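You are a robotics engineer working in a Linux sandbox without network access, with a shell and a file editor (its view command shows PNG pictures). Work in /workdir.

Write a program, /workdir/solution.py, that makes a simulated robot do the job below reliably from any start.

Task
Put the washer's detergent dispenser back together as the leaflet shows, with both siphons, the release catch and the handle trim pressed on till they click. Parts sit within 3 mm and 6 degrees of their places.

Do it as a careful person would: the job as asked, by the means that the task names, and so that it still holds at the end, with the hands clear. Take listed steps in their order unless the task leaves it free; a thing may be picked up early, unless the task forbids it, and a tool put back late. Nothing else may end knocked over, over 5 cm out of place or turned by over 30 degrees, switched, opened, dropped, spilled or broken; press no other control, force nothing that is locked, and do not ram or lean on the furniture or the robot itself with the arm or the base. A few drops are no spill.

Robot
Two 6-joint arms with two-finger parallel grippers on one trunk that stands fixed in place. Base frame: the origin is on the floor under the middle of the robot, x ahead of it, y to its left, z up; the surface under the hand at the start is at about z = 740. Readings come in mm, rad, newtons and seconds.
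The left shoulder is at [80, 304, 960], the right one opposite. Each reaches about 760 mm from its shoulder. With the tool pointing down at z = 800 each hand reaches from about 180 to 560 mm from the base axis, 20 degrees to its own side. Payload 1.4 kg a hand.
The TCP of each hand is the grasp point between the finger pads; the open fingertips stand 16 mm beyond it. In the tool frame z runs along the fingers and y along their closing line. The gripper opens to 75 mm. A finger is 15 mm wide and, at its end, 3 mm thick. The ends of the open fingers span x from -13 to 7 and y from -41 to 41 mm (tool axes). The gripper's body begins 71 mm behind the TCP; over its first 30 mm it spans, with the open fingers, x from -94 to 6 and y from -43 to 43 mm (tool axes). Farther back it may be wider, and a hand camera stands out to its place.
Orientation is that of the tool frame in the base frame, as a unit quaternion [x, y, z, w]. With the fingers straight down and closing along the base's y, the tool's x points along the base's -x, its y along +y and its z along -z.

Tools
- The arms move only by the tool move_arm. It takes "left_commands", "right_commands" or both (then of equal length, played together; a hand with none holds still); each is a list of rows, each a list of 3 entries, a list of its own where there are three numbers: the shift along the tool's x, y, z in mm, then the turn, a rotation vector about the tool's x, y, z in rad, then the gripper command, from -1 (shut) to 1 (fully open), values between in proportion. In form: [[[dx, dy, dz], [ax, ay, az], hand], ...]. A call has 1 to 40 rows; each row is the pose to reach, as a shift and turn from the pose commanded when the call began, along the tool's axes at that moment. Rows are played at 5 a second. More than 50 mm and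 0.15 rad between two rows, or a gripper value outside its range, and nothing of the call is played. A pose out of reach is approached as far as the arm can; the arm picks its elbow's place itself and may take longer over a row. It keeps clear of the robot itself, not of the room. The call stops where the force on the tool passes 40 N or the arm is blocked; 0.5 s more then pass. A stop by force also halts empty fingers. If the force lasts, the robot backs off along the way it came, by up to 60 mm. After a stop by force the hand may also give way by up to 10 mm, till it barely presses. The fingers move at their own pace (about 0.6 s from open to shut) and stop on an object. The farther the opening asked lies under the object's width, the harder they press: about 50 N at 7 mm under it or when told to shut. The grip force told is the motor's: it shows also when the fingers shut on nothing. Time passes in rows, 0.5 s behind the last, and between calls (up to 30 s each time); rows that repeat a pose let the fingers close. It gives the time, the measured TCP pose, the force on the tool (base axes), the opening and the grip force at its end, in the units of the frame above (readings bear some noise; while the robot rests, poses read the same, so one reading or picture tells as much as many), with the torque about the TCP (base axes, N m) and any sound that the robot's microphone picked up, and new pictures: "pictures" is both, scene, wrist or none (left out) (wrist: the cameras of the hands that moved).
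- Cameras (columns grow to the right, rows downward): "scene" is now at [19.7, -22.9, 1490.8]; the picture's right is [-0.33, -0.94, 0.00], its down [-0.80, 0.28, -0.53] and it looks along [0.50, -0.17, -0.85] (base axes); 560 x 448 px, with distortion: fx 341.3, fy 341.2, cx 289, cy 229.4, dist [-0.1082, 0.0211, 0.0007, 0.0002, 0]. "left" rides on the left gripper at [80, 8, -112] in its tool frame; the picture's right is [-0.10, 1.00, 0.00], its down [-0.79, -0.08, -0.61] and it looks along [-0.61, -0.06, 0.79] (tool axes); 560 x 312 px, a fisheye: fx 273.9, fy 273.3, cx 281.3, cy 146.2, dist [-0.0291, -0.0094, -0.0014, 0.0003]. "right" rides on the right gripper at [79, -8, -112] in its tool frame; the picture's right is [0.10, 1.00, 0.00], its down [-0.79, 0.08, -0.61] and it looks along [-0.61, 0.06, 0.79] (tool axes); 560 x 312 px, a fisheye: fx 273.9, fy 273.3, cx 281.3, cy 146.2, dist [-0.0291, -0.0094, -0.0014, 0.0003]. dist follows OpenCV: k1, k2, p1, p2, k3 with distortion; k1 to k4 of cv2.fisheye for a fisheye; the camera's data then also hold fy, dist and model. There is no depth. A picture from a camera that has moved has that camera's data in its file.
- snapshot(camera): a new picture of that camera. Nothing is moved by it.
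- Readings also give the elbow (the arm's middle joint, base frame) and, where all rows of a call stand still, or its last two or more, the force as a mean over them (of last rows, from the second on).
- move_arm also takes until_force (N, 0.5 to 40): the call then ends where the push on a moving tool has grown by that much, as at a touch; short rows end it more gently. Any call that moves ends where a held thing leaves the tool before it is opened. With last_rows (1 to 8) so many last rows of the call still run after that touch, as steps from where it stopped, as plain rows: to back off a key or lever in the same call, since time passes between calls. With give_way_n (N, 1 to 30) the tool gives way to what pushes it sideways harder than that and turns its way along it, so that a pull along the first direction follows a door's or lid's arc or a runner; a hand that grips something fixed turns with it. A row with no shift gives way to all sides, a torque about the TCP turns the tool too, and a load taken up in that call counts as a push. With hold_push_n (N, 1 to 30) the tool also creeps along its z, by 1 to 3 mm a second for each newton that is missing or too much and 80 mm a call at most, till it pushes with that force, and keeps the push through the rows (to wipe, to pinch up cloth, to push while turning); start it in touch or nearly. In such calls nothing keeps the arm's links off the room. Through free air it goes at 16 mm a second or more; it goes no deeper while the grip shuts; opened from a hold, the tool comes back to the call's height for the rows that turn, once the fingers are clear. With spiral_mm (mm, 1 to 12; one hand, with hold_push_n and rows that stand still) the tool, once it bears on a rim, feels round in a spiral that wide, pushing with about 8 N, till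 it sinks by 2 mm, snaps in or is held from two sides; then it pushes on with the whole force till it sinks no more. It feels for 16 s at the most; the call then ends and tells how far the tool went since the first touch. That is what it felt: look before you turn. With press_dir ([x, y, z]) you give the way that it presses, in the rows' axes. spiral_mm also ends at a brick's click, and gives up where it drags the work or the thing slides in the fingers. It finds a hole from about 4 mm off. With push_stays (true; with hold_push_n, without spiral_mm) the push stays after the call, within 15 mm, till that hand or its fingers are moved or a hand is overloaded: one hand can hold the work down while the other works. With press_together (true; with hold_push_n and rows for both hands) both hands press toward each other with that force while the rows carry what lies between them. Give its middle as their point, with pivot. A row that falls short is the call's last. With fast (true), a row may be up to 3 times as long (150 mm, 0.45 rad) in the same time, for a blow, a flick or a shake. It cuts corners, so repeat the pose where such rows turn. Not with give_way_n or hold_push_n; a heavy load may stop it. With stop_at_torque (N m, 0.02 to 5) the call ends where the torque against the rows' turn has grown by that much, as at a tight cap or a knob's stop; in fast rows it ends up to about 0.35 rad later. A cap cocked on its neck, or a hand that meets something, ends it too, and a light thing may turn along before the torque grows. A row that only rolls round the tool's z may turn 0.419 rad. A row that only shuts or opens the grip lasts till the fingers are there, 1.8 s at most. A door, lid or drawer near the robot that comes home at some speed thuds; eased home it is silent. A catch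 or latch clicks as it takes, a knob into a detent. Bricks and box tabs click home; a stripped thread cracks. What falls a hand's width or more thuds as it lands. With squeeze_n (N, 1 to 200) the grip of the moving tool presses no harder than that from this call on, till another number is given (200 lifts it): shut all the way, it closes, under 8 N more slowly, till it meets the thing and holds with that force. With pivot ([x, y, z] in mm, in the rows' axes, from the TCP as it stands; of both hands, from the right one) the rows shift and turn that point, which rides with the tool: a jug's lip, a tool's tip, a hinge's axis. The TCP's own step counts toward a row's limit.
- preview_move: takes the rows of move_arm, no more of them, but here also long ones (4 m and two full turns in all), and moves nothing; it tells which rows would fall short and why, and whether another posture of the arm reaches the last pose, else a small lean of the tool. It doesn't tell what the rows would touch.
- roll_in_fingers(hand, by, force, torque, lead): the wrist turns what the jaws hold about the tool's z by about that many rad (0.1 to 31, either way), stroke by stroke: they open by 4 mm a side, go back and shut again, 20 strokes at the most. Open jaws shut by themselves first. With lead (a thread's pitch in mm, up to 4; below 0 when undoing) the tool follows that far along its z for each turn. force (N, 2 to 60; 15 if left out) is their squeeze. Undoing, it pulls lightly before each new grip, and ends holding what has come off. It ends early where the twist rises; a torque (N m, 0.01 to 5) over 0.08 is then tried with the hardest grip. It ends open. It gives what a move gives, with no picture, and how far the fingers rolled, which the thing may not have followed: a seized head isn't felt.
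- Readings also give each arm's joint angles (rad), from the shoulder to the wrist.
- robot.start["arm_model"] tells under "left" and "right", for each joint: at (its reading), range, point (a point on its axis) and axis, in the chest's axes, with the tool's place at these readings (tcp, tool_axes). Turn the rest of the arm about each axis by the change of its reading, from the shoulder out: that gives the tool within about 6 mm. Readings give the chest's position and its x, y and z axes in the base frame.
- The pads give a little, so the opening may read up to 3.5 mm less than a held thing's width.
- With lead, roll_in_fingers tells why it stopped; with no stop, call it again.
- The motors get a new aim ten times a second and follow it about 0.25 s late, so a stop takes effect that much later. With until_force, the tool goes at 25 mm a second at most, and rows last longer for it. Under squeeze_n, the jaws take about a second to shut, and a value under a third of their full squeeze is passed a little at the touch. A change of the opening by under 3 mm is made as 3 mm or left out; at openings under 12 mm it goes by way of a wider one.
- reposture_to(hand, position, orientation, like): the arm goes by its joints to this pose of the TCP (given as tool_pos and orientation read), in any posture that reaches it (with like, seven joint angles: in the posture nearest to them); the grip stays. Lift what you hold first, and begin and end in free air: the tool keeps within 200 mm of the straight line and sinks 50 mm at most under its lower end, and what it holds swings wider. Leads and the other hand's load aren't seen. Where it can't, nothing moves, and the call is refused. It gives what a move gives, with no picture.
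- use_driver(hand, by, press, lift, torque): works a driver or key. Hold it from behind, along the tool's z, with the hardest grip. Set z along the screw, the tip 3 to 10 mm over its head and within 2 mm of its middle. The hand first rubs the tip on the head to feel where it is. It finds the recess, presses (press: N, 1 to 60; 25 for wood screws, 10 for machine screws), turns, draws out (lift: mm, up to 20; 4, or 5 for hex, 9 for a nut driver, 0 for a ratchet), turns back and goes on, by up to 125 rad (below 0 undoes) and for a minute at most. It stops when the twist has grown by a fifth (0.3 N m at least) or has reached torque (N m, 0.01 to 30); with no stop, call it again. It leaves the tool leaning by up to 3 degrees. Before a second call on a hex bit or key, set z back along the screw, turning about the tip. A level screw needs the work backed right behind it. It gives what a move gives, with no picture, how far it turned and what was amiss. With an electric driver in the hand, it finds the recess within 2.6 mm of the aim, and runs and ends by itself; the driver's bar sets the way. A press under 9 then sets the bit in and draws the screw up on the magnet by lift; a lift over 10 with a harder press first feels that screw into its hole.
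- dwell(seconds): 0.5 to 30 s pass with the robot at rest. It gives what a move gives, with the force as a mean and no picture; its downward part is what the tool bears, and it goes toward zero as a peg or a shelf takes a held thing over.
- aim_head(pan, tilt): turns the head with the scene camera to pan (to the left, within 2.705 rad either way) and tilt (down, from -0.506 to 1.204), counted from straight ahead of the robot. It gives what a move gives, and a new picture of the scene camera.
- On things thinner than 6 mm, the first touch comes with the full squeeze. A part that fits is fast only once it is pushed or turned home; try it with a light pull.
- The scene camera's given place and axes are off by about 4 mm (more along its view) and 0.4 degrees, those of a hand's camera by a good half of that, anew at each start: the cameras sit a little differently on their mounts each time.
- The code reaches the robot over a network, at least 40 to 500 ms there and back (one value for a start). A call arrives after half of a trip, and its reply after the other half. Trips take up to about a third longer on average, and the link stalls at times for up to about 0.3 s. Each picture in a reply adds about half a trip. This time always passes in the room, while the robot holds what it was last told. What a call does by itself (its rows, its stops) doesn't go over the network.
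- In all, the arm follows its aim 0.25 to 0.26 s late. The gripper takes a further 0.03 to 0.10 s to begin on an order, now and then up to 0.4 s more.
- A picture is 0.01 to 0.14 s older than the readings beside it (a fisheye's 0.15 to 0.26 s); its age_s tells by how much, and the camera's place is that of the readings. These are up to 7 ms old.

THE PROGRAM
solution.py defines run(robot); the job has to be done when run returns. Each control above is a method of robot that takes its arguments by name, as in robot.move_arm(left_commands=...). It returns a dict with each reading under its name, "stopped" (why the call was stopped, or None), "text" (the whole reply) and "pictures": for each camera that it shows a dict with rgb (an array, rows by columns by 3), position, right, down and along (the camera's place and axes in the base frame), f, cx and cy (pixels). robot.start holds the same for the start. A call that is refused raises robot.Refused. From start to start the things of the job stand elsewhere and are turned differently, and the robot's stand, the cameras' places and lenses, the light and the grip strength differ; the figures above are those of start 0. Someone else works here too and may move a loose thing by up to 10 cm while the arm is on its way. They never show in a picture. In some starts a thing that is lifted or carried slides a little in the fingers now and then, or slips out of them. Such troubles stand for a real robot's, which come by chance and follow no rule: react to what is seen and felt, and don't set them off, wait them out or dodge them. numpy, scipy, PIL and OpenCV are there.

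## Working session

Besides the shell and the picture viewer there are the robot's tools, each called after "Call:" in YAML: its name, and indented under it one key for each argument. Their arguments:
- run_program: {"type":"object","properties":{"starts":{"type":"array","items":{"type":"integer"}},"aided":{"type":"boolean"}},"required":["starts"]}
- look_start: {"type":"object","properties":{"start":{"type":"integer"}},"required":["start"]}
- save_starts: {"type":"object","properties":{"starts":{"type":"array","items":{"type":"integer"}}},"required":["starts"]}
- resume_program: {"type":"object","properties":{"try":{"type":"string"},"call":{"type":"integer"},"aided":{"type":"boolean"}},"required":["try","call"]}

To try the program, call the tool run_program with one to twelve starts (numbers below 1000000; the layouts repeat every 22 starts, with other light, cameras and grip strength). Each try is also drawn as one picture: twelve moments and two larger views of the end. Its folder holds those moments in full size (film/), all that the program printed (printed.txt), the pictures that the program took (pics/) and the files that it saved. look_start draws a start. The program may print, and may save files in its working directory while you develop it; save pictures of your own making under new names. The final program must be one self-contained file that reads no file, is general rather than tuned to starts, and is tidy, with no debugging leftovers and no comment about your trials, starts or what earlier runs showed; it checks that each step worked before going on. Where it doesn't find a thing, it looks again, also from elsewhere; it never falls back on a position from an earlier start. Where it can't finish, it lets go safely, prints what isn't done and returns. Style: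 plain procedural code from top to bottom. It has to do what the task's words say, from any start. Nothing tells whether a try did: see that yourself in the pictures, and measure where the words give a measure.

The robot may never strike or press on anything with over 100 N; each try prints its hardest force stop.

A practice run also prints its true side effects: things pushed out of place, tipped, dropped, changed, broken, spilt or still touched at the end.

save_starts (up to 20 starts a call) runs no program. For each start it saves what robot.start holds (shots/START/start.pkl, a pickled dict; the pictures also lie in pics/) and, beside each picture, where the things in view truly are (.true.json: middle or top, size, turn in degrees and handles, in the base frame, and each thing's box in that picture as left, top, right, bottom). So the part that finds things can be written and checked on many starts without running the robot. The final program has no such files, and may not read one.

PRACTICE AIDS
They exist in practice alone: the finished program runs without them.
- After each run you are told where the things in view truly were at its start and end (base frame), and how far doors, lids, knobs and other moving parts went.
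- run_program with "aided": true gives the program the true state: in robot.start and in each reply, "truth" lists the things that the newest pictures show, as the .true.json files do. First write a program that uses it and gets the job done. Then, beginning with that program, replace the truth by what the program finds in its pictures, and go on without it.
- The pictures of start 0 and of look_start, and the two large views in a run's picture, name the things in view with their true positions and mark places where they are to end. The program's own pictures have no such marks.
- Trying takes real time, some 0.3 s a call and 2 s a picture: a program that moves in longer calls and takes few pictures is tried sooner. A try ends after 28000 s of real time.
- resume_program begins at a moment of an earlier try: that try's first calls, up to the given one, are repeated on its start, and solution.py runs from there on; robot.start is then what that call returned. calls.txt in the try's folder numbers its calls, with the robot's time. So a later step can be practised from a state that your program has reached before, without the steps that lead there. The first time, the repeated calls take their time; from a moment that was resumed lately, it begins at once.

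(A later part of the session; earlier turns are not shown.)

```bash
cd /workdir; cat src/p1*.py src/p2*.py
```

```text
"""Puts the washer's detergent dispenser together in the order of its leaflet.

Lengths are in mm, poses are 4x4 matrices. Every part has its origin in the middle of its
underside, with x to the right, y to the rear and z up as it sits in the dispenser.
"""
import cv2
import numpy as np
from scipy.linalg import block_diag
from scipy.spatial import ConvexHull
from scipy.spatial.transform import Rotation

TABLE_Z = 740.0
X, Y, Z = np.eye(3)
DEG = np.pi / 180
HALF_TURN = np.diag([-1.0, -1.0, 1.0, 1.0])


# ---------------------------------------------------------------- poses

def turn(vector):
    return Rotation.from_rotvec(vector).as_matrix()


def pose(place=(0, 0, 0), axes=np.eye(3)):
    place, axes = np.asarray(place, float), np.asarray(axes, float)
    T = np.zeros(np.broadcast_shapes(place.shape[:-1], axes.shape[:-2]) + (4, 4))
    T[..., :3, :3], T[..., :3, 3], T[..., 3, 3] = axes, place, 1
    return T


def inv(T):
    return np.linalg.inv(T)


def apply(T, points):
    return np.asarray(points, float) @ np.swapaxes(T[..., :3, :3], -1, -2) + (T[:3, 3] if T.ndim == 2 else T[..., None, :3, 3])


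def unit(v):
    return v / (np.linalg.norm(v, axis=-1, keepdims=True) + 1e-12)


def to_pose(step):
    return pose(step[:3], turn(step[3:]))


def to_step(T):
    return np.r_[T[:3, 3], Rotation.from_matrix(T[:3, :3]).as_rotvec()]


def shifted(T, by):
    return pose(by) @ T


def turned(T, vector, about):
    R = turn(vector)
    return pose(about - R @ about, R) @ T


def angle_between(a, b):
    return np.arccos(np.clip(np.sum(unit(a) * unit(b), -1), -1, 1))


def aligning(a, b):
    """The smallest turn that takes direction a to direction b."""
    return unit(np.cross(a, b)) * angle_between(a, b)


# ---------------------------------------------------------------- the arms

SIDE = {'left': 1.0, 'right': -1.0}
OTHER = {'left': 'right', 'right': 'left'}
DOWN = np.diag([-1.0, 1.0, -1.0])
JOINT_LOW = np.array([-2.58, -1.535, 0.035, -1.535, 0.035, -2.059])
JOINT_HIGH = np.array([3.01, 2.059, 3.054, 1.535, 3.106, 2.059])
UPPER_ARM, FOREARM, FOREARM_RISE, WRIST_LINK, SHOULDER_OUT = 264.0, 245.0, 60.0, 74.0, 20.0
WRIST_IN_TOOL = np.array([-44.0, 0.0, -166.3])


def arm_base(hand):
    return np.array([60.0, 300.0 * SIDE[hand], 960.0])


def joints_for(hand, T):
    """Joint angles for tool poses, and how much room is left to the nearest limit (below 0: out of reach)."""
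    s, R = SIDE[hand], T[..., :3, :3]
    wrist = T[..., :3, 3] + R @ WRIST_IN_TOOL - arm_base(hand)
    swing = np.arctan2(wrist[..., 1], wrist[..., 0])
    cos, sin, along = np.cos(swing), np.sin(swing), R[..., 2]
    lean = np.arctan2(along[..., 0] * cos + along[..., 1] * sin, -along[..., 2])
    aside = np.arcsin(np.clip(along[..., 1] * cos - along[..., 0] * sin, -1, 1))
    out = np.hypot(wrist[..., 0], wrist[..., 1]) - SHOULDER_OUT - WRIST_LINK * np.sin(lean)
    up = wrist[..., 2] + WRIST_LINK * np.cos(lean)
    a, b, span = UPPER_ARM, np.hypot(FOREARM, FOREARM_RISE), np.hypot(out, up)
    bend = np.arccos(np.clip((span ** 2 - a * a - b * b) / (2 * a * b), -1, 0.99))
    shoulder = np.arctan2(out, up) - np.arctan2(b * np.sin(bend), a + b * np.cos(bend))
    elbow = bend + np.arctan2(FOREARM_RISE, FOREARM)
    level = -np.stack([np.cos(lean) * cos, np.cos(lean) * sin, np.sin(lean)], -1)
    roll = np.arctan2(np.sum(np.cross(level, R[..., 0]) * along, -1), np.sum(level * R[..., 0], -1))
    q = np.stack([-s * swing, shoulder, elbow, np.pi - lean - shoulder - elbow, np.pi / 2 + s * aside, -s * roll], -1)
    return q, np.minimum(np.minimum(q - JOINT_LOW, JOINT_HIGH - q).min(-1), (a + b - span) / 100)


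def arm_points(hand, q):
    """Shoulder, elbow and the two wrist points, with the tool's axes."""
    s = SIDE[hand]
    swing, fore, lean = -s * q[0], q[1] + q[2], np.pi - q[1] - q[2] - q[3]
    out = np.cumsum([SHOULDER_OUT, UPPER_ARM * np.sin(q[1]), FOREARM * np.sin(fore) - FOREARM_RISE * np.cos(fore),
                     WRIST_LINK * np.sin(lean)])
    up = np.cumsum([0, UPPER_ARM * np.cos(q[1]), FOREARM * np.cos(fore) + FOREARM_RISE * np.sin(fore),
                    -WRIST_LINK * np.cos(lean)])
    points = arm_base(hand) + np.stack([out * np.cos(swing), out * np.sin(swing), up], 1)
    return points, turn(Z * swing) @ turn(-Y * lean) @ turn(X * s * (q[4] - np.pi / 2)) @ DOWN @ turn(-Z * s * q[5])


def tool_for(hand, q):
    points, R = arm_points(hand, q)
    return pose(points[-1] - R @ WRIST_IN_TOOL, R)


# ---------------------------------------------------------------- shapes

def within(boxes, points):
    return ((points[:, None] > boxes[:, 0::2]) & (points[:, None] < boxes[:, 1::2])).all(-1).any(-1)


def skin(box, spacing):
    """Points all over the surface of a box."""
    ticks = [np.linspace(low, high, int((high - low) / spacing) + 2) for low, high in np.reshape(box, (3, 2))]
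    faces = [np.meshgrid(*[t[[0, -1]] if i == k else t for i, t in enumerate(ticks)]) for k in range(3)]
    return np.unique(np.concatenate([np.stack(face, -1).reshape(-1, 3) for face in faces]), axis=0)


def solid(boxes=(), cylinders=(), spacing=2.0):
    """A shape of boxes (x, x, y, y, z, z) and upright cylinders (x, y, radius, z, z).

    Its edges are sampled as rows of point, direction and the normals of the two faces that meet there.
    """
    boxes, cylinders = np.array(boxes, float).reshape(-1, 6), np.array(cylinders, float).reshape(-1, 5)
    edges, axes = [], np.eye(3)
    for box in boxes:
        for k in range(3):
            u, v, length = (k + 1) % 3, (k + 2) % 3, box[2 * k + 1] - box[2 * k]
            count = int(length / spacing) if length > 3.5 else 0
            for t in box[2 * k] + length * (np.arange(count) + 0.5) / max(count, 1):
                for i, j in np.ndindex(2, 2):
                    point = axes[k] * t + axes[u] * box[2 * u + i] + axes[v] * box[2 * v + j]
                    edges.append([point, axes[k], axes[u] * (2 * i - 1), axes[v] * (2 * j - 1)])
    for x, y, radius, low, high in cylinders:
        for a in np.linspace(0, 2 * np.pi, int(2 * np.pi * radius / spacing), endpoint=False):
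            out = np.array([np.cos(a), np.sin(a), 0])
            edges += [[out * radius + (x, y, z), np.cross(Z, out), out, Z * up] for z, up in ((low, -1), (high, 1))]
    edges = np.array(edges)
    cores = np.array([[x - r * 0.7, x + r * 0.7, y - r * 0.7, y + r * 0.7, low, high] for x, y, r, low, high in cylinders])
    hulls = np.array([[x - r, x + r, y - r, y + r, low, high] for x, y, r, low, high in cylinders])
    opaque, bulk = np.vstack([boxes, cores.reshape(-1, 6)]), np.vstack([boxes, hulls.reshape(-1, 6)])
    point, a, b = edges[:, 0], edges[:, 2] * 0.15, edges[:, 3] * 0.15
    buried = within(opaque, point + a + b) | within(opaque, point + a - b) | within(opaque, point - a + b)
    corners = np.concatenate([skin(box, 1e3) for box in bulk])
    return {'edges': edges[~buried], 'cylinders': cylinders, 'opaque': opaque, 'bulk': bulk, 'spacing': spacing,
            'corners': corners, 'skin': np.concatenate([skin(box, 1.4) for box in bulk]),
            'middle': (corners.min(0) + corners.max(0)) / 2, 'size': np.ptp(corners, axis=0)}


def dispenser_boxes():
    boxes = [(-78, 78, -95, -92, 0, 50), (-78, 78, 92, 95, 0, 50), (-78, 78, -95, 95, 0, 3), (-56.25, -32.25, 73, 92, 0, 40)]
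    boxes += [(x - 1.5, x + 1.5, -95, 95, 0, 50) for x in (-76.5, -12, 34, 76.5)]
    for x in (-55, 55):
        boxes += [(x - 7.5, x - 5.5, -93, -80, 0, 50), (x + 5.5, x + 7.5, -93, -80, 0, 50), (x - 7.5, x + 7.5, -82, -80, 0, 50)]
    return boxes


def plate_boxes(width):
    return [(-width / 2, width / 2, -2, 2, 0, 44.5), (-11, 11, -2, 2, 43, 65)]


def rest_boxes():
    walls = [(x - 19, x + 19, y - 1.5, y + 1.5, 5, 20) for x in (-50, 50) for y in (-49, -41)]
    return [(-100, 100, -65, 65, 0, 6)] + walls + [(x - 8, x + 8, y - 1.5, y + 1.5, 5, 20) for x in (-75, 75) for y in (28, 52)]


def panel_boxes():
    hooks = [box for x in (-55, 55) for box in ((x - 4, x + 4, 7, 21, 50, 56.5), (x - 4, x + 4, 13, 21, 26.5, 51))]
    return [(-95, 95, -8, 8, 0, 66)] + hooks


# A finger in the tool's frame: rows of z, the x of its back and its thickness. Its front is at x = 7.
FINGER = np.array([(16, -4, 2), (12.4, -7.6, 2.3), (4.4, -15, 3.8), (-3.6, -20.7, 5.2), (-13.6, -27, 7.1), (-25.6, -34.7, 12.2),
                   (-38, -56, 20), (-50, -98, 28), (-68, -98, 31)])
PALM = np.array([(-98, 8, -50, 50, -100, -64), (-76, -12, -32, 32, -200, -100)], float)


def finger_corners(opening, sign, rows):
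    return np.array([(x, sign * (opening / 2 + out), z) for z, back, thick in rows for x in (back, 7.2) for out in (0, thick)])


def open_fingers():
    """The edges by which the hand's camera sees the outline of its open fingers."""
    edges = []
    for sign in (-1, 1):
        for (z0, back0, thick0), (z1, back1, thick1) in zip(FINGER[1:5], FINGER[2:6]):
            inner = np.array([(back0, sign * 37.5, z0), (back1, sign * 37.5, z1)]), -sign * Y, unit(-X + 0.8 * Z)
            outer = np.array([(7.2, sign * (37.5 + thick0), z0), (7.2, sign * (37.5 + thick1), z1)]), X, sign * Y
            for ends, a, b in (inner, outer):
                edges += [[point, unit(ends[1] - ends[0]), a, b] for point in np.linspace(*ends, 9, endpoint=False)]
    return {'edges': np.array(edges), 'cylinders': [], 'opaque': np.zeros((0, 6)), 'middle': np.zeros(3)}


POSTS = [(11, 52, 4.5, 3, 35), (55.25, 56, 4.5, 3, 35)]
SHAPE = {
    'dispenser': solid(dispenser_boxes(), POSTS, 3.0),
    'blue siphon': solid((), [(0, 0, 9, 0, 35)], 1.5),
    'green siphon': solid((), [(0, 0, 9, 0, 35)], 1.5),
    'softener cover': solid([(-24.5, 24.5, -45, 45, 6, 9), (-20.5, 20.5, -42, 42, 0, 7), (-3, 3, -20, 20, 8, 26)]),
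    'release catch': solid([(-15, 15, -9.5, 9.5, 0, 22)], (), 1.5),
    'gel flap': solid(plate_boxes(60)),
    'bleach baffle': solid(plate_boxes(38)),
    'front panel': solid(panel_boxes(), [(x, 0, 3, 65, 73) for x in (-35, 35)], 2.5),
    'handle trim': solid([(-55, 55, -8, 8, 0, 14)]),
    'rest': solid(rest_boxes(), (), 4.0),
    'leaflet': solid([(-210, 210, 0, 4, 0, 297)], (), 8.0),
    'site': solid([(-100, 100, -115, 100, 0, 2)], (), 50.0),
    'fingers': open_fingers(),
}
# The ways a thing can rest: the direction in its own frame that then points up, first as it is usually found.
RESTS = {'dispenser': [Z], 'rest': [Z], 'leaflet': [(0, -0.5, 0.866)], 'blue siphon': [X, Z], 'green siphon': [X, Z],
         'softener cover': [Z, (0.62, 0, -0.785)], 'release catch': [Z, X, Y], 'gel flap': [Z, Y], 'bleach baffle': [Z, Y],
         'front panel': [Z, Y, (0, -0.9, 0.44)], 'handle trim': [Z]}
SIPHONS, PLATES = ('blue siphon', 'green siphon'), ('gel flap', 'bleach baffle')
ROUNDING = {'release catch': 1.5, 'blue siphon': 1.5, 'green siphon': 1.5, 'gel flap': 3.0, 'bleach baffle': 3.0}
HUES = {'blue siphon': (95, 155), 'gel flap': (160, 197), 'green siphon': (198, 250), 'bleach baffle': (270, 328),
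        'release catch': (335, 385), 'softener cover': (35, 88)}



# The parts in the leaflet's order: their seat in the dispenser, how far above it they meet their guide, and whether they click.
PARTS = {
    'blue siphon': ((11, 52, 8), 28, True),
    'green siphon': ((55.25, 56, 8), 28, True),
    'softener cover': ((11, 49, 44.5), 6, False),
    'release catch': ((-44.25, 82, 40), 10, True),
    'gel flap': ((-44.25, 45, 3), 47, False),
    'bleach baffle': ((55.25, 12, 3), 47, False),
    'front panel': ((0, -103.75, 0), 24, False),
    'handle trim': ((0, -103.75, 66), 8, True),
}
# Where the fingers can hold a thing: the point between their pads, their closing line, the width there, and a cost.
SIPHON_HOLDS = [((0, 0, z), (np.cos(a), np.sin(a), 0), 18, 0) for z in (29, 22) for a in np.arange(6) * np.pi / 6]
HOLDS = {
    'dispenser': [((-12, y, 39), X, 4, (y / 50) ** 2) for y in (-70, -50, -25, 24, 68)],
    'blue siphon': SIPHON_HOLDS,
    'green siphon': SIPHON_HOLDS,
    'softener cover': [((0, y, 20), X, 6, abs(y) / 40) for y in (-12, 0, 12)] + [((0, 0, 20), Y, 40, 0.4)],
    'release catch': [((0, 0, z), axis, width, 0) for z in (17, 11) for axis, width in ((X, 30), (Y, 19))],
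    'gel flap': [((0, 0, 57), Y, 4, 0), ((0, 0, 56), X, 22, 0.6)],
    'bleach baffle': [((0, 0, 57), Y, 4, 0), ((0, 0, 56), X, 22, 0.6)],
    'front panel': [((x, 0, z), Y, 16, (x / 60) ** 2) for x in (-80, -20, 0, 20, 80) for z in (59, 50)],
    'handle trim': [((x, 0, 9), Y, 16, (x / 35) ** 2) for x in (-40, -20, 0, 20, 40)],
}
# By how many degrees the fingers may meet a loose thing askew: about the vertical, and about the thing's length.
SKEWS = {'softener cover': ((-30, -15, 0, 15, 30), (0,)), 'release catch': ((-20, -10, 0, 10, 20), (0,)),
         'front panel': ((-10, 0, 10), (-30, -20, -10, 0, 10, 20, 30)), 'handle trim': ((-40, -25, -12, 0, 12, 25, 40), (-10, 0, 10)),
         'blue siphon': ((-30, -15, 0, 15, 30), (0,)), 'green siphon': ((-30, -15, 0, 15, 30), (0,))}
```

```bash
cd /workdir; cat src/p3*.py src/p4*.py
```

```text
# ---------------------------------------------------------------- pictures

BLOOM = 0.4  # pixels by which glare and blur may widen or narrow an outline all round


def project(view, points):
    """Pixels of points given in the camera's frame."""
    k, x, y, z = view['dist'], points[..., 0], points[..., 1], points[..., 2]
    if view['model'] == 'fisheye':
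        r = np.hypot(x, y) + 1e-9
        t = np.minimum(np.arctan2(r, z), 1.5)
        scale = t * (1 + t ** 2 * (k[0] + t ** 2 * (k[1] + t ** 2 * (k[2] + t ** 2 * k[3])))) / r
        a, b = x * scale, y * scale
    else:
        x, y = np.clip(x / np.maximum(z, 1), -2, 2), np.clip(y / np.maximum(z, 1), -2, 2)
        r = x * x + y * y
        scale = 1 + r * (k[0] + r * (k[1] + r * k[4]))
        a = x * scale + 2 * k[2] * x * y + k[3] * (r + 2 * x * x)
        b = y * scale + 2 * k[3] * x * y + k[2] * (r + 2 * y * y)
    return np.stack([view['f'] * a + view['cx'], view['fy'] * b + view['cy']], -1)


def rays(view, pixels):
    """Directions in the camera's frame in which the pixels look."""
    matrix = np.array([[view['f'], 0, view['cx']], [0, view['fy'], view['cy']], [0, 0, 1]])
    undistort = cv2.fisheye.undistortPoints if view['model'] == 'fisheye' else cv2.undistortPoints
    flat = undistort(np.array(pixels, float).reshape(-1, 1, 2), matrix, np.array(view['dist'], float))[:, 0]
    return unit(np.c_[flat, np.ones(len(flat))]).reshape(np.shape(pixels)[:-1] + (3,))


def sample(image, pixels):
    flat = pixels.reshape(-1, 2).astype(np.float32)
    grid = np.pad(flat, ((0, 500 - len(flat) % 500), (0, 0))).reshape(-1, 500, 2)
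    values = cv2.remap(image, grid, None, cv2.INTER_LINEAR, borderMode=cv2.BORDER_REPLICATE)
    return values.reshape((-1,) + image.shape[2:])[:len(flat)].reshape(pixels.shape[:-1] + image.shape[2:])


def in_picture(view, pixels, border=4):
    rows, columns = view['rgb'].shape[:2]
    fits = (pixels > border).all(-1) & (pixels[..., 0] < columns - 1 - border) & (pixels[..., 1] < rows - 1 - border)
    if view['model'] == 'fisheye':
        fits &= np.linalg.norm(pixels - (view['cx'], view['cy']), axis=-1) < 265
    return fits


def make_view(picture):
    """A picture with its camera's pose and its colours balanced on the grey gripper or on the white things."""
    view = dict(picture, maps={}, screens=[])
    axes = np.array([picture['right'], picture['down'], picture['along']]).T
    view['pose'] = pose(picture['position'], Rotation.from_matrix(axes).as_matrix())
    view['colour'] = rgb = picture['rgb'].astype(np.float32)
    if picture['model'] == 'fisheye':
        neutral = rgb[-40:-10, 220:340].reshape(-1, 3).mean(0)
    else:
        pixels = rgb.reshape(-1, 3)
        pixels = pixels[pixels.max(1) < 252]
        neutral = np.median(pixels[pixels.sum(1) >= np.percentile(pixels.sum(1), 85)], 0)
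    view['log'] = np.log(cv2.GaussianBlur(rgb, (0, 0), 0.5) * (neutral.mean() / neutral).astype(np.float32) + 8)
    return view


def likeness(view, name):
    """A map that is about 1 higher on the named thing than around it."""
    if name not in view['maps']:
        log = view['log']
        a, b = log[..., 0] - log[..., 1], log[..., 2] - log[..., 1]
        strength = np.hypot(a, b)
        if name in HUES:
            low, high = HUES[name]
            off = np.abs((np.degrees(np.arctan2(b, a)) - (low + high) / 2 + 180) % 360 - 180) - (high - low) / 2
            value = np.clip((strength - (0.33 if name == 'blue siphon' else 0.2)) / 0.35, 0, 1) * np.clip(1 - off / 8, 0, 1)
        elif name == 'fingers':
            value = -log.mean(2) / 0.3
        else:
            value = (log[..., 1] + 1.2 * np.clip(a - b, -0.5, 0.05) - 2 * np.clip(strength - 0.35, 0, 0.4)) / 0.5
        view['maps'][name] = value.astype(np.float32)
    return view['maps'][name]


def ray_hits(boxes, starts, ways, reach, grow=-0.05):
    ways = np.where(np.abs(ways) < 1e-9, 1e-9, ways)[:, None]
    t1, t2 = (boxes[:, 0::2] - grow - starts[:, None]) / ways, (boxes[:, 1::2] + grow - starts[:, None]) / ways
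    enter, leave = np.minimum(t1, t2).max(-1), np.maximum(t1, t2).min(-1)
    return ((enter < leave) & (leave > 0) & (enter < reach)).any(1)


def screened(view, points):
    """Which points (camera frame) lie behind the fingers or behind other things."""
    hidden = np.zeros(len(points), bool)
    for kind, T, body in view['screens']:
        eye, local = T[:3, 3], apply(T, points)
        if kind == 'boxes':
            hidden |= ray_hits(body, local + unit(eye - local) * 2.5, eye - local, 1, 1.2)
        else:
            start, rate = local @ body[:, :3].T + body[:, 3] - 0.8, (eye - local) @ body[:, :3].T
            t = -start / np.where(np.abs(rate) < 1e-9, 1e-9, rate)
            enter, leave = np.where(rate < 0, t, 0).max(1), np.where(rate >= 0, t, 1).min(1)
            hidden |= np.maximum(enter, 0) < np.minimum(leave, 1)
    return hidden


def outline(view, name, T):
    """The edges in sight of a thing at pose T in the camera's frame.

    Gives their points (the thing's frame), pixels, normals in the picture, whether the thing's likeness
    falls off along that normal, and the share of its edges that is in sight.
    """
    shape, eye = SHAPE[name], inv(T)[:3, 3]
    edges = [shape['edges']]
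    for x, y, radius, low, high in shape['cylinders']:
        toward = np.array([eye[0] - x, eye[1] - y, 0])
        spread = np.arccos(min(1, radius / np.linalg.norm(toward)))
        for sign in (-1, 1):
            out = turn(Z * sign * spread) @ unit(toward)
            edges.append([[out * radius + (x, y, z), Z, unit(toward), 2 * out - unit(toward)]
                          for z in np.arange(low + 2, high - 1.9, shape['spacing'] * 0.7)])
    point, along, a, b = np.concatenate(edges).transpose(1, 0, 2)
    sight = unit(eye - point)
    face_a, face_b = np.sum(sight * a, 1), np.sum(sight * b, 1)
    keep = (np.maximum(face_a, face_b) > 0.12) & ~ray_hits(shape['opaque'], point, eye - point, 1)
    out = a + b
    if name == 'dispenser':
        out = np.where(a[:, 2:] > 0.5, b, a)
        keep &= (np.maximum(a[:, 2], b[:, 2]) > 0.5) & (point[:, 2] > 38)
        border = np.ones(len(point), bool)
    else:
        border = (face_a * face_b <= 0) & ~ray_hits(shape['opaque'], point + out * 0.8, -sight, 1e3)
        if name == 'handle trim':
            top = np.where(a[:, 2] > 0.5, face_a, np.where(b[:, 2] > 0.5, face_b, -1)) > 0.12
            out, border, keep = np.where(a[:, 2:] > 0.5, b, a), top, keep & top
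    if name in ROUNDING:
        square = np.abs(np.sum(a * b, 1)) < 0.01
        rounded = np.abs(along[:, 1]) > 0.5 if name in PLATES else square & (np.minimum(a[:, 2], b[:, 2]) > -0.5)
        bulge = unit(np.abs(face_b)[:, None] * a + np.abs(face_a)[:, None] * b) - a - b
        point, keep = point + ROUNDING[name] * bulge * rounded[:, None], keep & (border | ~rounded)
    point, along, out, border = point[keep], along[keep], out[keep], border[keep]
    seen = apply(T, point)
    pixel = project(view, seen)
    tangent = project(view, apply(T, point + along * 0.1)) - pixel
    normal = unit(tangent[:, ::-1] * (-1, 1))
    normal *= np.where(np.sum((project(view, apply(T, point + out * 0.1)) - pixel) * normal, 1) < 0, -1, 1)[:, None]
    clear = in_picture(view, pixel) & ~screened(view, seen)
    return point[clear], pixel[clear], normal[clear], border[clear], clear.sum() / max(len(clear), 1)


def contrast(view, name, pixel, normal, shifts, blur):
    """How well an outline parts the thing's likeness from its surroundings, for each shift in the picture."""
    key = (name, blur)
    if key not in view['maps']:
        view['maps'][key] = cv2.GaussianBlur(likeness(view, name), (0, 0), blur)
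    image, at, gap = view['maps'][key], pixel + shifts[:, None], normal * (0.7 + blur)
    return np.clip((sample(image, at - gap) - sample(image, at + gap)) / 0.6, -0.5, 1).mean(1)


def search(view, name, guesses, plane, reach, step=2.0):
    """Slides each guess (camera frame) by up to reach pixels in the plane with this normal; gives (score, pose), best first."""
    line = np.arange(-np.ceil(reach / step), np.ceil(reach / step) + 1) * step
    shifts = np.stack(np.meshgrid(line, line), -1).reshape(-1, 2)
    found = []
    for T in guesses:
        _, pixel, normal, border, share = outline(view, name, T)
        pixel, normal = pixel[border], normal[border]
        if len(pixel) < 8:
            continue
        some = np.linspace(0, len(pixel) - 1, min(len(pixel), 140)).astype(int)
        scores = contrast(view, name, pixel[some], normal[some], shifts, step * 0.5)
        scores -= 0.04 * np.sum((shifts / (reach + step)) ** 2, 1)
        centre = apply(T, SHAPE[name]['middle'])
        ray = rays(view, project(view, centre) + shifts[scores.argmax()])
        slide = ray * (centre @ plane) / (ray @ plane) - centre if abs(ray @ plane) > 0.25 else ray * (centre @ ray) - centre
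        found.append((scores.max() * min(1, 0.4 + 1.5 * share), shifted(T, slide)))
    return sorted(found, key=lambda item: -item[0])


def edge_offsets(view, name, pixel, normal, border, reach):
    """For each edge point the distance along its normal to the edge in the picture, and a weight."""
    steps = np.arange(-reach - 1, reach + 1.01, 0.5)
    line = pixel[:, None] + steps[:, None] * normal[:, None]
    aside = (normal[:, ::-1] * (-0.8, 0.8))[:, None]
    colour = sum(sample(view['colour'], line + k * aside) for k in (-1, 0, 1)) / 3
    slope = np.linalg.norm(colour[:, 2:] - colour[:, :-2], axis=2) / 1.73
    line, steps = line[:, 1:-1], steps[1:-1]
    like = likeness(view, name)
    inner, outer = sample(like, line - 1.8 * normal[:, None]), sample(like, line + 1.8 * normal[:, None])
    trust = np.clip((inner - outer) / 0.4, 0, 1)
    crease = np.clip(np.minimum(inner, outer) * 2, 0, 1) if name in HUES else np.ones_like(inner)
    trust = np.where(border[:, None], trust, 0.6 * crease * (reach < 2.6))
    peak = (slope[:, 1:-1] > slope[:, :-2]) & (slope[:, 1:-1] >= slope[:, 2:])
    merit = np.where(peak, np.sqrt(slope * 1.0)[:, 1:-1] * trust[:, 1:-1], 0) * np.exp(-0.5 * (steps[1:-1] / reach) ** 2)
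    rows, best = np.arange(len(pixel)), merit.argmax(1) + 1
    before, top, after = slope[rows, best - 1], slope[rows, best], slope[rows, best + 1]
    offset = steps[best] + np.clip(0.25 * (before - after) / np.minimum(before - 2 * top + after, -1e-6), -0.5, 0.5)
    return offset, np.clip((top - 2.5) / 12, 0, 1) * trust[rows, best] * (merit.max(1) > 0)


def refine(view, name, T, prior, information, reaches=(5, 4, 3, 2, 2, 1.5)):
    """Fits the thing's edges to the picture, held toward a prior pose (information: about the thing's own axes).

    Gives the pose in the camera's frame, the share of its border that fits, and what the picture tells of the pose.
    """
    fit, told = 0.0, np.zeros((6, 6))
    for reach in reaches:
        point, pixel, normal, border, in_sight = outline(view, name, T)
        if border.sum() < 8:
            return T, 0.0, told
        offset, weight = edge_offsets(view, name, pixel, normal, border, reach)
        nudges = np.diag([0.1, 0.1, 0.1, 0.002, 0.002, 0.002])
        rates = np.stack([np.sum((project(view, apply(T @ to_pose(n), point)) - pixel) * normal, 1) / n.sum() for n in nudges], 1)
        rates, held = np.c_[rates, border], block_diag(information, 1 / BLOOM ** 2)
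        away, step = np.r_[to_step(inv(prior) @ T), 0], np.zeros(7)
        for width in (reach * 0.6, reach * 0.4, reach * 0.25, max(0.35, reach * 0.15)):
            miss = offset - rates @ step
            share = weight / (1 + (miss / width) ** 2) ** 1.5 / (0.5 + 0.25 * reach) ** 2
            told = rates.T @ (rates * share[:, None])
            step = np.linalg.solve(told + held, rates.T @ (share * offset) - held @ away)
        T, told = T @ to_pose(step[:6]), told[:6, :6]
        fit = np.mean((np.abs(offset - rates @ step) < 0.8)[border] * np.clip(weight[border] * 3, 0, 1))
    return T, fit * (1 if name == 'dispenser' else min(1, 0.3 + 2 * in_sight)), told


def spread(millimetres, degrees, axes=np.eye(3)):
    """Information matrix for standard deviations along and about three axes (columns, in the thing's frame)."""
    both = np.kron(np.eye(2), axes)
    return both @ np.diag(1 / np.r_[np.broadcast_to(millimetres, 3), np.broadcast_to(degrees, 3) * DEG] ** 2) @ both.T


def gripper_screens(camera_in_tool, opening):
    screens = [('boxes', camera_in_tool, PALM)]
    for sign in (-1, 1):
        for rows in (slice(0, 5), slice(4, 7), slice(6, 9)):
            planes = np.unique(ConvexHull(finger_corners(opening, sign, FINGER[rows])).equations.round(5), axis=0)
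            screens.append(('planes', camera_in_tool, planes))
    return screens


# ---------------------------------------------------------------- moving

hands = {'left': {}, 'right': {}}


def true_pose_at(hand, read, drift=None):
    """Where the tool truly is at a reading; the drift is an offset of each joint and a shift of the whole arm."""
    drift = hands[hand]['drift'] if drift is None else drift
    return shifted(tool_for(hand, joints_for(hand, read)[0] + drift[:6]), drift[6:])


def reading_for(hand, T):
    drift = hands[hand]['drift']
    return tool_for(hand, joints_for(hand, shifted(T, -drift[6:]))[0] - drift[:6])


def tool(hand):
    return true_pose_at(hand, hands[hand]['read'])


def note(reply):
    for hand, state in hands.items():
        if hand + '_tool_pos' in reply:
            state['read'] = pose(reply[hand + '_tool_pos'], Rotation.from_quat(reply[hand + '_orientation']).as_matrix())
            state['width'] = reply[hand + '_gripper_width']
    return reply


def play(robot, hand, path, pictures='none', **options):
    """Sends the hand along poses as its motors read them; gives the last reply."""
    state = hands[hand]
    for first in range(0, len(path), 40):
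        part = path[first:first + 40]
        steps = [to_step(inv(state['aim']) @ T) for T in part]
        rows = [[step[:3].tolist(), step[3:].tolist(), float(np.clip(state['opening'] / 37.5 - 1, -1, 1))] for step in steps]
        wanted = pictures if first + 40 >= len(path) else 'none'
        reply = note(robot.move_arm(**{hand + '_commands': rows}, pictures=wanted, **options))
        SAID(hand, reply)  # DEV
        if not reply['stopped'] and 'out of reach' not in reply['text']:
            state['aim'] = part[-1]
            continue
        way = [T for a, b in zip([state['aim']] + part, part) for T in line(a, b, 0.3)] if 'until_force' in options else []
        state['aim'] = min(way, key=lambda T: np.linalg.norm(T[:3, 3] - state['read'][:3, 3]), default=state['read'])
        break
    return reply


def line(start, end, pace=25.0, swing=0.1):
    """Poses on the straight way between two poses, at most pace mm and swing rad apart."""
    step = to_step(inv(start) @ end)
    count = int(max(np.linalg.norm(step[:3]) / pace, np.linalg.norm(step[3:]) / swing)) + 1
    return [start @ to_pose(step * (k + 1) / count) for k in range(count)]


def arc(hand, start, end):
    """Poses on the way between two poses on which all joints turn evenly, easing in and out."""
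    first, last = joints_for(hand, start)[0], joints_for(hand, end)[0]
    fine = np.array([tool_for(hand, q) for q in np.linspace(first, last, 13)])
    steps = np.array([to_step(inv(a) @ b) for a, b in zip(fine, fine[1:])])
    longest = max(np.linalg.norm(steps[:, :3], axis=1).max() / 32, np.linalg.norm(steps[:, 3:], axis=1).max() / 0.1)
    share = np.linspace(0, 1, int(12 * longest * 1.3) + 2)[1:]
    share = 0.4 * share + 0.6 * share ** 2 * (3 - 2 * share)
    return [tool_for(hand, first + (last - first) * u) for u in share]


def slide(robot, hand, target, pace=12.0, **options):
    """Moves the tool straight from where it truly is to a true pose."""
    aim = hands[hand]['aim']
    path = line(aim, aim @ inv(tool(hand)) @ target, pace, pace / 200)
    return play(robot, hand, path + path[-1:], **options)


def set_jaws(robot, hand, opening, **options):
    hands[hand]['opening'] = opening
    return play(robot, hand, [hands[hand]['aim']] * 6, **options)
```

```bash
cd /workdir; cat src/p5*.py src/p6*.py
```

```text
# ---------------------------------------------------------------- keeping track of things

places = {}
seated = {}
landmark = {'pose': None, 'doubt': np.zeros((24, 24))}
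OWN = {'left': slice(0, 9), 'right': slice(9, 18)}


def wake(robot):
    note(robot.start)
    for hand, state in hands.items():
        state.update(aim=state['read'], opening=75.0, load=None, looks=0, drift=np.zeros(9), mount_known=spread(2.5, 0.01))
        state['camera'] = inv(state['read']) @ make_view(robot.start['pictures'][hand])['pose']
        q = joints_for(hand, pose(arm_base(hand) + (380, 0, -130), DOWN))[0]
        levers = np.array([(tool_for(hand, q + nudge) - tool_for(hand, q))[:3, 3] / 1e-4 for nudge in np.eye(6) * 1e-4]).T
        causes = np.block([[np.eye(6), np.zeros((6, 3))], [-levers, np.eye(3)]]) * np.r_[[1.3 * DEG] * 6, [3.0] * 3]
        landmark['doubt'][OWN[hand], OWN[hand]] = causes @ causes.T


def find_mount(hand, view):
    """Corrects the camera's place on the hand by the outline of the open fingers."""
    state = hands[hand]
    prior = inv(state['camera'])
    T, fit, told = refine(view, 'fingers', prior, prior, state['mount_known'], (12, 10, 7, 5, 3, 2, 1.5))
    if fit > 0.6:
        state['camera'], state['mount_known'] = inv(T), state['mount_known'] + told


def hand_view(robot, hand, reply=None):
    """The picture of the hand's camera, with its true pose and with the gripper as a screen."""
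    state = hands[hand]
    if reply is None or hand not in reply.get('pictures', {}):
        reply = robot.snapshot(camera=hand)
    view = make_view(reply['pictures'][hand])
    if state['width'] > 74.5 and state['mount_known'][2, 2] < 3:
        find_mount(hand, view)
    view.update(hand=hand, pose=tool(hand) @ state['camera'], gripper=gripper_screens(state['camera'], state['width']))
    return view


def set_screens(view, name):
    """Makes everything but the named thing a screen in this view."""
    view['screens'] = list(view.get('gripper', []))
    for other, T in places.items():
        if other != name:
            view['screens'].append(('boxes', inv(T) @ view['pose'], SHAPE[other]['opaque']))


def best_fit(view, name, guesses, axes, reach, millimetres, degrees):
    """The best fit near the guesses, which may lie reach mm off across the last of the axes; gives pose, fit, told."""
    to_camera = inv(view['pose'])
    guesses = [to_camera @ T for T in guesses]
    pixels = reach * view['f'] / np.linalg.norm(apply(guesses[0], SHAPE[name]['middle']))
    axes = to_camera[:3, :3] @ axes
    fits = [(guesses[0], 0.0, np.zeros((6, 6)))]
    for _, T in search(view, name, guesses, axes[:, 2], pixels, 1.0 + pixels / 20)[:3]:
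        fits.append(refine(view, name, T, T, spread(millimetres, degrees, T[:3, :3].T @ axes)))
        if fits[-1][1] > 0.85:
            break
    T, fit, told = max(fits, key=lambda item: item[1])
    return view['pose'] @ T, fit, told


def see(view, name, reach=6.0, turns=(0,), loose=1.0, enough=0.5):
    """Looks for a thing that rests near its known place; notes the place and gives how well it fits."""
    set_screens(view, name)
    middle = apply(places[name], SHAPE[name]['middle'])
    guesses = [turned(places[name], Z * angle * DEG, middle) for angle in turns]
    T, fit, told = best_fit(view, name, guesses, np.eye(3), reach, (4, 4, 1.5 * loose), (0.7 * loose, 0.7 * loose, 5))
    if fit > enough:
        places[name] = T
        if name == 'dispenser' and fit > 0.7:
            learn_drift(view, told)
        if name == 'dispenser':
            places.update({part: places[name] @ seat for part, seat in seated.items()})
    return fit


def see_load(view):
    """Measures how the held thing sits in the fingers; gives how well it fits."""
    state, now = hands[view['hand']], tool(view['hand'])
    name, held = state['load']
    set_screens(view, name)
    prior = inv(state['camera']) @ held
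    T, fit, _ = refine(view, name, prior, prior, spread((1.0, 0.5, 0.6), (0.6, 0.4, 0.6), held[:3, :3].T), (3, 2, 2, 1.5))
    T = view['pose'] @ T
    if fit < 0.7:
        guesses = [now @ pose(axes=turn(Y * angle * DEG)) @ held for angle in range(-30, 31, 5)]
        slid, better, _ = best_fit(view, name, guesses, now[:3, [2, 0, 1]], 12, (3, 3, 0.6), (0.8, 0.8, 3))
        if better > fit + 0.15:
            T, fit = slid, better
    if fit > 0.45:
        state['load'] = name, inv(now) @ T
    places[name] = now @ state['load'][1]
    return fit


def learn_drift(view, told):
    """One step of a Kalman filter that learns the joints' errors from pictures of the resting dispenser."""
    hand, doubt = view['hand'], landmark['doubt']
    state, seen = hands[hand], inv(view['pose']) @ places['dispenser']
    off = np.full(6, np.inf) if landmark['pose'] is None else to_step(inv(landmark['pose']) @ places['dispenser'])
    if np.linalg.norm(off[:2]) > 20 or abs(off[5]) > 6 * DEG:
        T = places['dispenser']
        landmark['pose'] = pose((*T[:2, 3], TABLE_Z + 1.5), turn(aligning(T[:3, 2], Z)) @ T[:3, :3])
        doubt[18:], doubt[:, 18:] = 0, 0
        doubt[18:, 18:] = inv(spread((30, 30, 1.5), (0.6, 0.6, 10)))

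    def miss(change):
        camera = true_pose_at(hand, state['read'], state['drift'] + change[OWN[hand]]) @ state['camera']
        return to_step(inv(landmark['pose'] @ to_pose(change[18:])) @ camera @ seen)

    base = miss(np.zeros(24))
    rates = np.stack([(miss(nudge) - base) / 1e-4 for nudge in np.eye(24) * 1e-4], 1)
    noise = inv(told + spread(50, 20)) + inv(spread(1.5, 0.3))
    gain = doubt @ rates.T @ inv(rates @ doubt @ rates.T + noise)
    change = -gain @ base
    landmark.update(pose=landmark['pose'] @ to_pose(change[18:]), doubt=doubt - gain @ rates @ doubt)
    for side in hands:
        hands[side]['drift'] = hands[side]['drift'] + change[OWN[side]]
    view['pose'] = tool(hand) @ state['camera']
    places['dispenser'] = view['pose'] @ seen


# ---------------------------------------------------------------- the room

CELL, MAP_CORNER, MAP_SHAPE = 2.0, np.array([-100.0, -900.0]), (620, 900)
GRID = np.dstack([*(np.indices(MAP_SHAPE) * CELL + MAP_CORNER[:, None, None] + CELL / 2), np.full(MAP_SHAPE, TABLE_Z)])
room = {'bare': np.zeros(MAP_SHAPE, bool), 'floor': np.full(MAP_SHAPE, TABLE_Z + 160, np.float32)}


def cells(points):
    index = ((points[..., :2] - MAP_CORNER) / CELL).astype(int)
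    return np.clip(index[..., 0], 0, MAP_SHAPE[0] - 1), np.clip(index[..., 1], 0, MAP_SHAPE[1] - 1)


def disc(radius):
    size = 2 * int(round(radius / CELL)) + 1
    return cv2.getStructuringElement(cv2.MORPH_ELLIPSE, (size, size))


def hull_of(mask):
    return cv2.fillConvexPoly(np.zeros(mask.shape, np.uint8), cv2.convexHull(cv2.findNonZero(mask.astype(np.uint8))), 1) > 0


def blue_of_table(view):
    blue = cv2.GaussianBlur(view['log'][..., 2] - view['log'][..., 0], (0, 0), 1) > 0.2
    _, labels, sizes, _ = cv2.connectedComponentsWithStats(cv2.morphologyEx(blue.astype(np.uint8), cv2.MORPH_OPEN, disc(4)))
    return labels == 1 + sizes[1:, cv2.CC_STAT_AREA].argmax()


def see_table(view):
    """Notes where the table is bare and how far it goes. Beyond it and the robot there may be walls."""
    pixels = project(view, apply(inv(view['pose']), GRID.reshape(-1, 3))).reshape(*MAP_SHAPE, 2)
    room['bare'] |= (sample(blue_of_table(view).astype(np.float32), pixels) > 0.5) & in_picture(view, pixels)
    room['table'] = hull_of(room['bare'])
    x, y = GRID[..., 0], np.abs(GRID[..., 1])
    room['floor'] = np.where(hull_of(room['table'] | ((x < 300) & (y < 530))), TABLE_Z, 1400).astype(np.float32)
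    room['floor'][(x < 160) & (y < 410)] = 895


def heights(things, floor=None):
    """The height of whatever stands on each cell."""
    top = (room['floor'] if floor is None else floor).copy()
    for name, T in things.items():
        points = apply(T, SHAPE[name]['skin'])
        np.maximum.at(top, cells(points), points[:, 2].astype(np.float32))
    return top


def resting(name, up, yaw, spot):
    """The pose of a thing that rests with its middle over a spot, on the table or on the slotted rest."""
    R, level = turn(Z * yaw) @ turn(aligning(np.array(up, float) + 1e-9 * X, Z)), TABLE_Z
    if name in PARTS and 'rest' in places and (np.abs(apply(inv(places['rest']), (*spot[:2], level))[:2]) < (100, 65)).all():
        level += 6
    middle, lowest = R @ SHAPE[name]['middle'], (SHAPE[name]['corners'] @ R[2]).min()
    return pose((spot[0] - middle[0], spot[1] - middle[1], level - lowest), R)


def middle_of(name):
    return apply(places[name], SHAPE[name]['middle'])


def settle(name):
    """Sets the place of a thing down on the nearest of its ways to rest."""
    R = places[name][:3, :3]
    if name in SIPHONS and abs(R[2, 2]) < 0.7:
        R = np.array([Z, unit(np.cross(R[:, 2], Z)), unit(R[:, 2] * (1, 1, 0))]).T
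    up = max(RESTS[name], key=lambda up: R[2] @ up)
    spin = turn(aligning(R @ up, Z)) @ R @ resting(name, up, 0, (0, 0))[:3, :3].T
    places[name] = resting(name, up, np.arctan2(spin[1, 0], spin[0, 0]), middle_of(name))


def likely_spots(view, name):
    """Points over the table where the picture shows something of the thing's colour that isn't yet known."""
    like, table = likeness(view, name), blue_of_table(view)
    weight = like.copy() if name in HUES else (~table & (like > np.median(like[table]) + 0.4)).astype(np.float32)
    known = [(T, SHAPE[other]['corners']) for other, T in places.items()
             if other != name and (other != 'rest' or name == 'handle trim') and (name not in HUES or other == 'leaflet')]
    if name in HUES and 'dispenser' in places:
        known += [(places['dispenser'], skin((x - 8, x + 8, y - 8, y + 8, low, high), 99)) for x, y, _, low, high in POSTS]
    for T, corners in known:
        cv2.fillConvexPoly(weight, cv2.convexHull(project(view, apply(inv(view['pose']) @ T, corners)).astype(np.int32)), 0)
    width = np.sort(SHAPE[name]['size'])[1] * view['f'] / 850
    weight = cv2.GaussianBlur(weight * hull_of(table), (0, 0), min(width / 4, 3 if name in HUES else 8))
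    level, least, spots = TABLE_Z + min(SHAPE[name]['size'][2] / 2, 130), max(0.04, 0.25 * weight.max()), []
    while weight.max() > least and len(spots) < 24:
        pixel = cv2.minMaxLoc(weight)[3]
        cv2.circle(weight, pixel, int(np.clip(width / 2, 9, 30)), 0, -1)
        ray, eye = view['pose'][:3, :3] @ rays(view, pixel), view['pose'][:3, 3]
        spots.append(eye + ray * (level - eye[2]) / ray[2])
    return spots


def locate(view, name, spots, reach, ups):
    """Tries every turn of the thing within reach mm of the spots; gives the best fit and its pose."""
    set_screens(view, name)
    to_camera, size = inv(view['pose']), SHAPE[name]['size'].max()
    scale = view['f'] / np.linalg.norm(spots[0] - view['pose'][:3, 3])
    step, count = np.clip(max(size / 25, reach / 20) * scale, 1.2, 6), 36 if size > 80 else 18
    guesses = [to_camera @ resting(name, up, yaw, spot) for spot in spots for up in ups for yaw in np.arange(count) * 2 * np.pi / count]
    fits = [(0.0, 0.0, view['pose'] @ guesses[0])]
    for _, T in search(view, name, guesses, to_camera[:3, 2], reach * scale, step)[:8]:
        T = view['pose'] @ T
        turns = [turned(T, Z * angle / count, apply(T, SHAPE[name]['middle'])) for angle in (-2, 0, 2)]
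        T, fit, _ = best_fit(view, name, turns, np.eye(3), 6 / scale, (4, 4, 3), (1, 1, 5))
        fits.append((fit + sum(score for score, _ in search(view, name, [to_camera @ T], to_camera[:3, 2], 0, 1.5)), fit, T))
    return max(fits, key=lambda item: item[0])[1:]


def see_room(view, names):
    """Looks for the named things in a picture of the head's camera."""
    see_table(view)
    for name in names:
        places.pop(name, None)
    for name in names:
        spots, reach = likely_spots(view, name), np.clip(np.sort(SHAPE[name]['size'])[1] / 2, 14, 70)
        for ups in (RESTS[name][:1], RESTS[name]) if spots else ():
            fit, T = locate(view, name, spots, reach, ups)
            if fit > 0.35:
                places[name] = T
                settle(name)
            if fit > 0.7 or len(RESTS[name]) == 1:
                break
        LOG('room', name, '%.2f' % fit if spots else None, middle_of(name) if name in places else None)  # DEV
    plates = [middle_of(name) for name in PLATES if name in places]
    if 'rest' in names and 'rest' in places and plates and apply(inv(places['rest']), plates)[:, 1].mean() > 0:
        places['rest'] = places['rest'] @ HALF_TURN
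```

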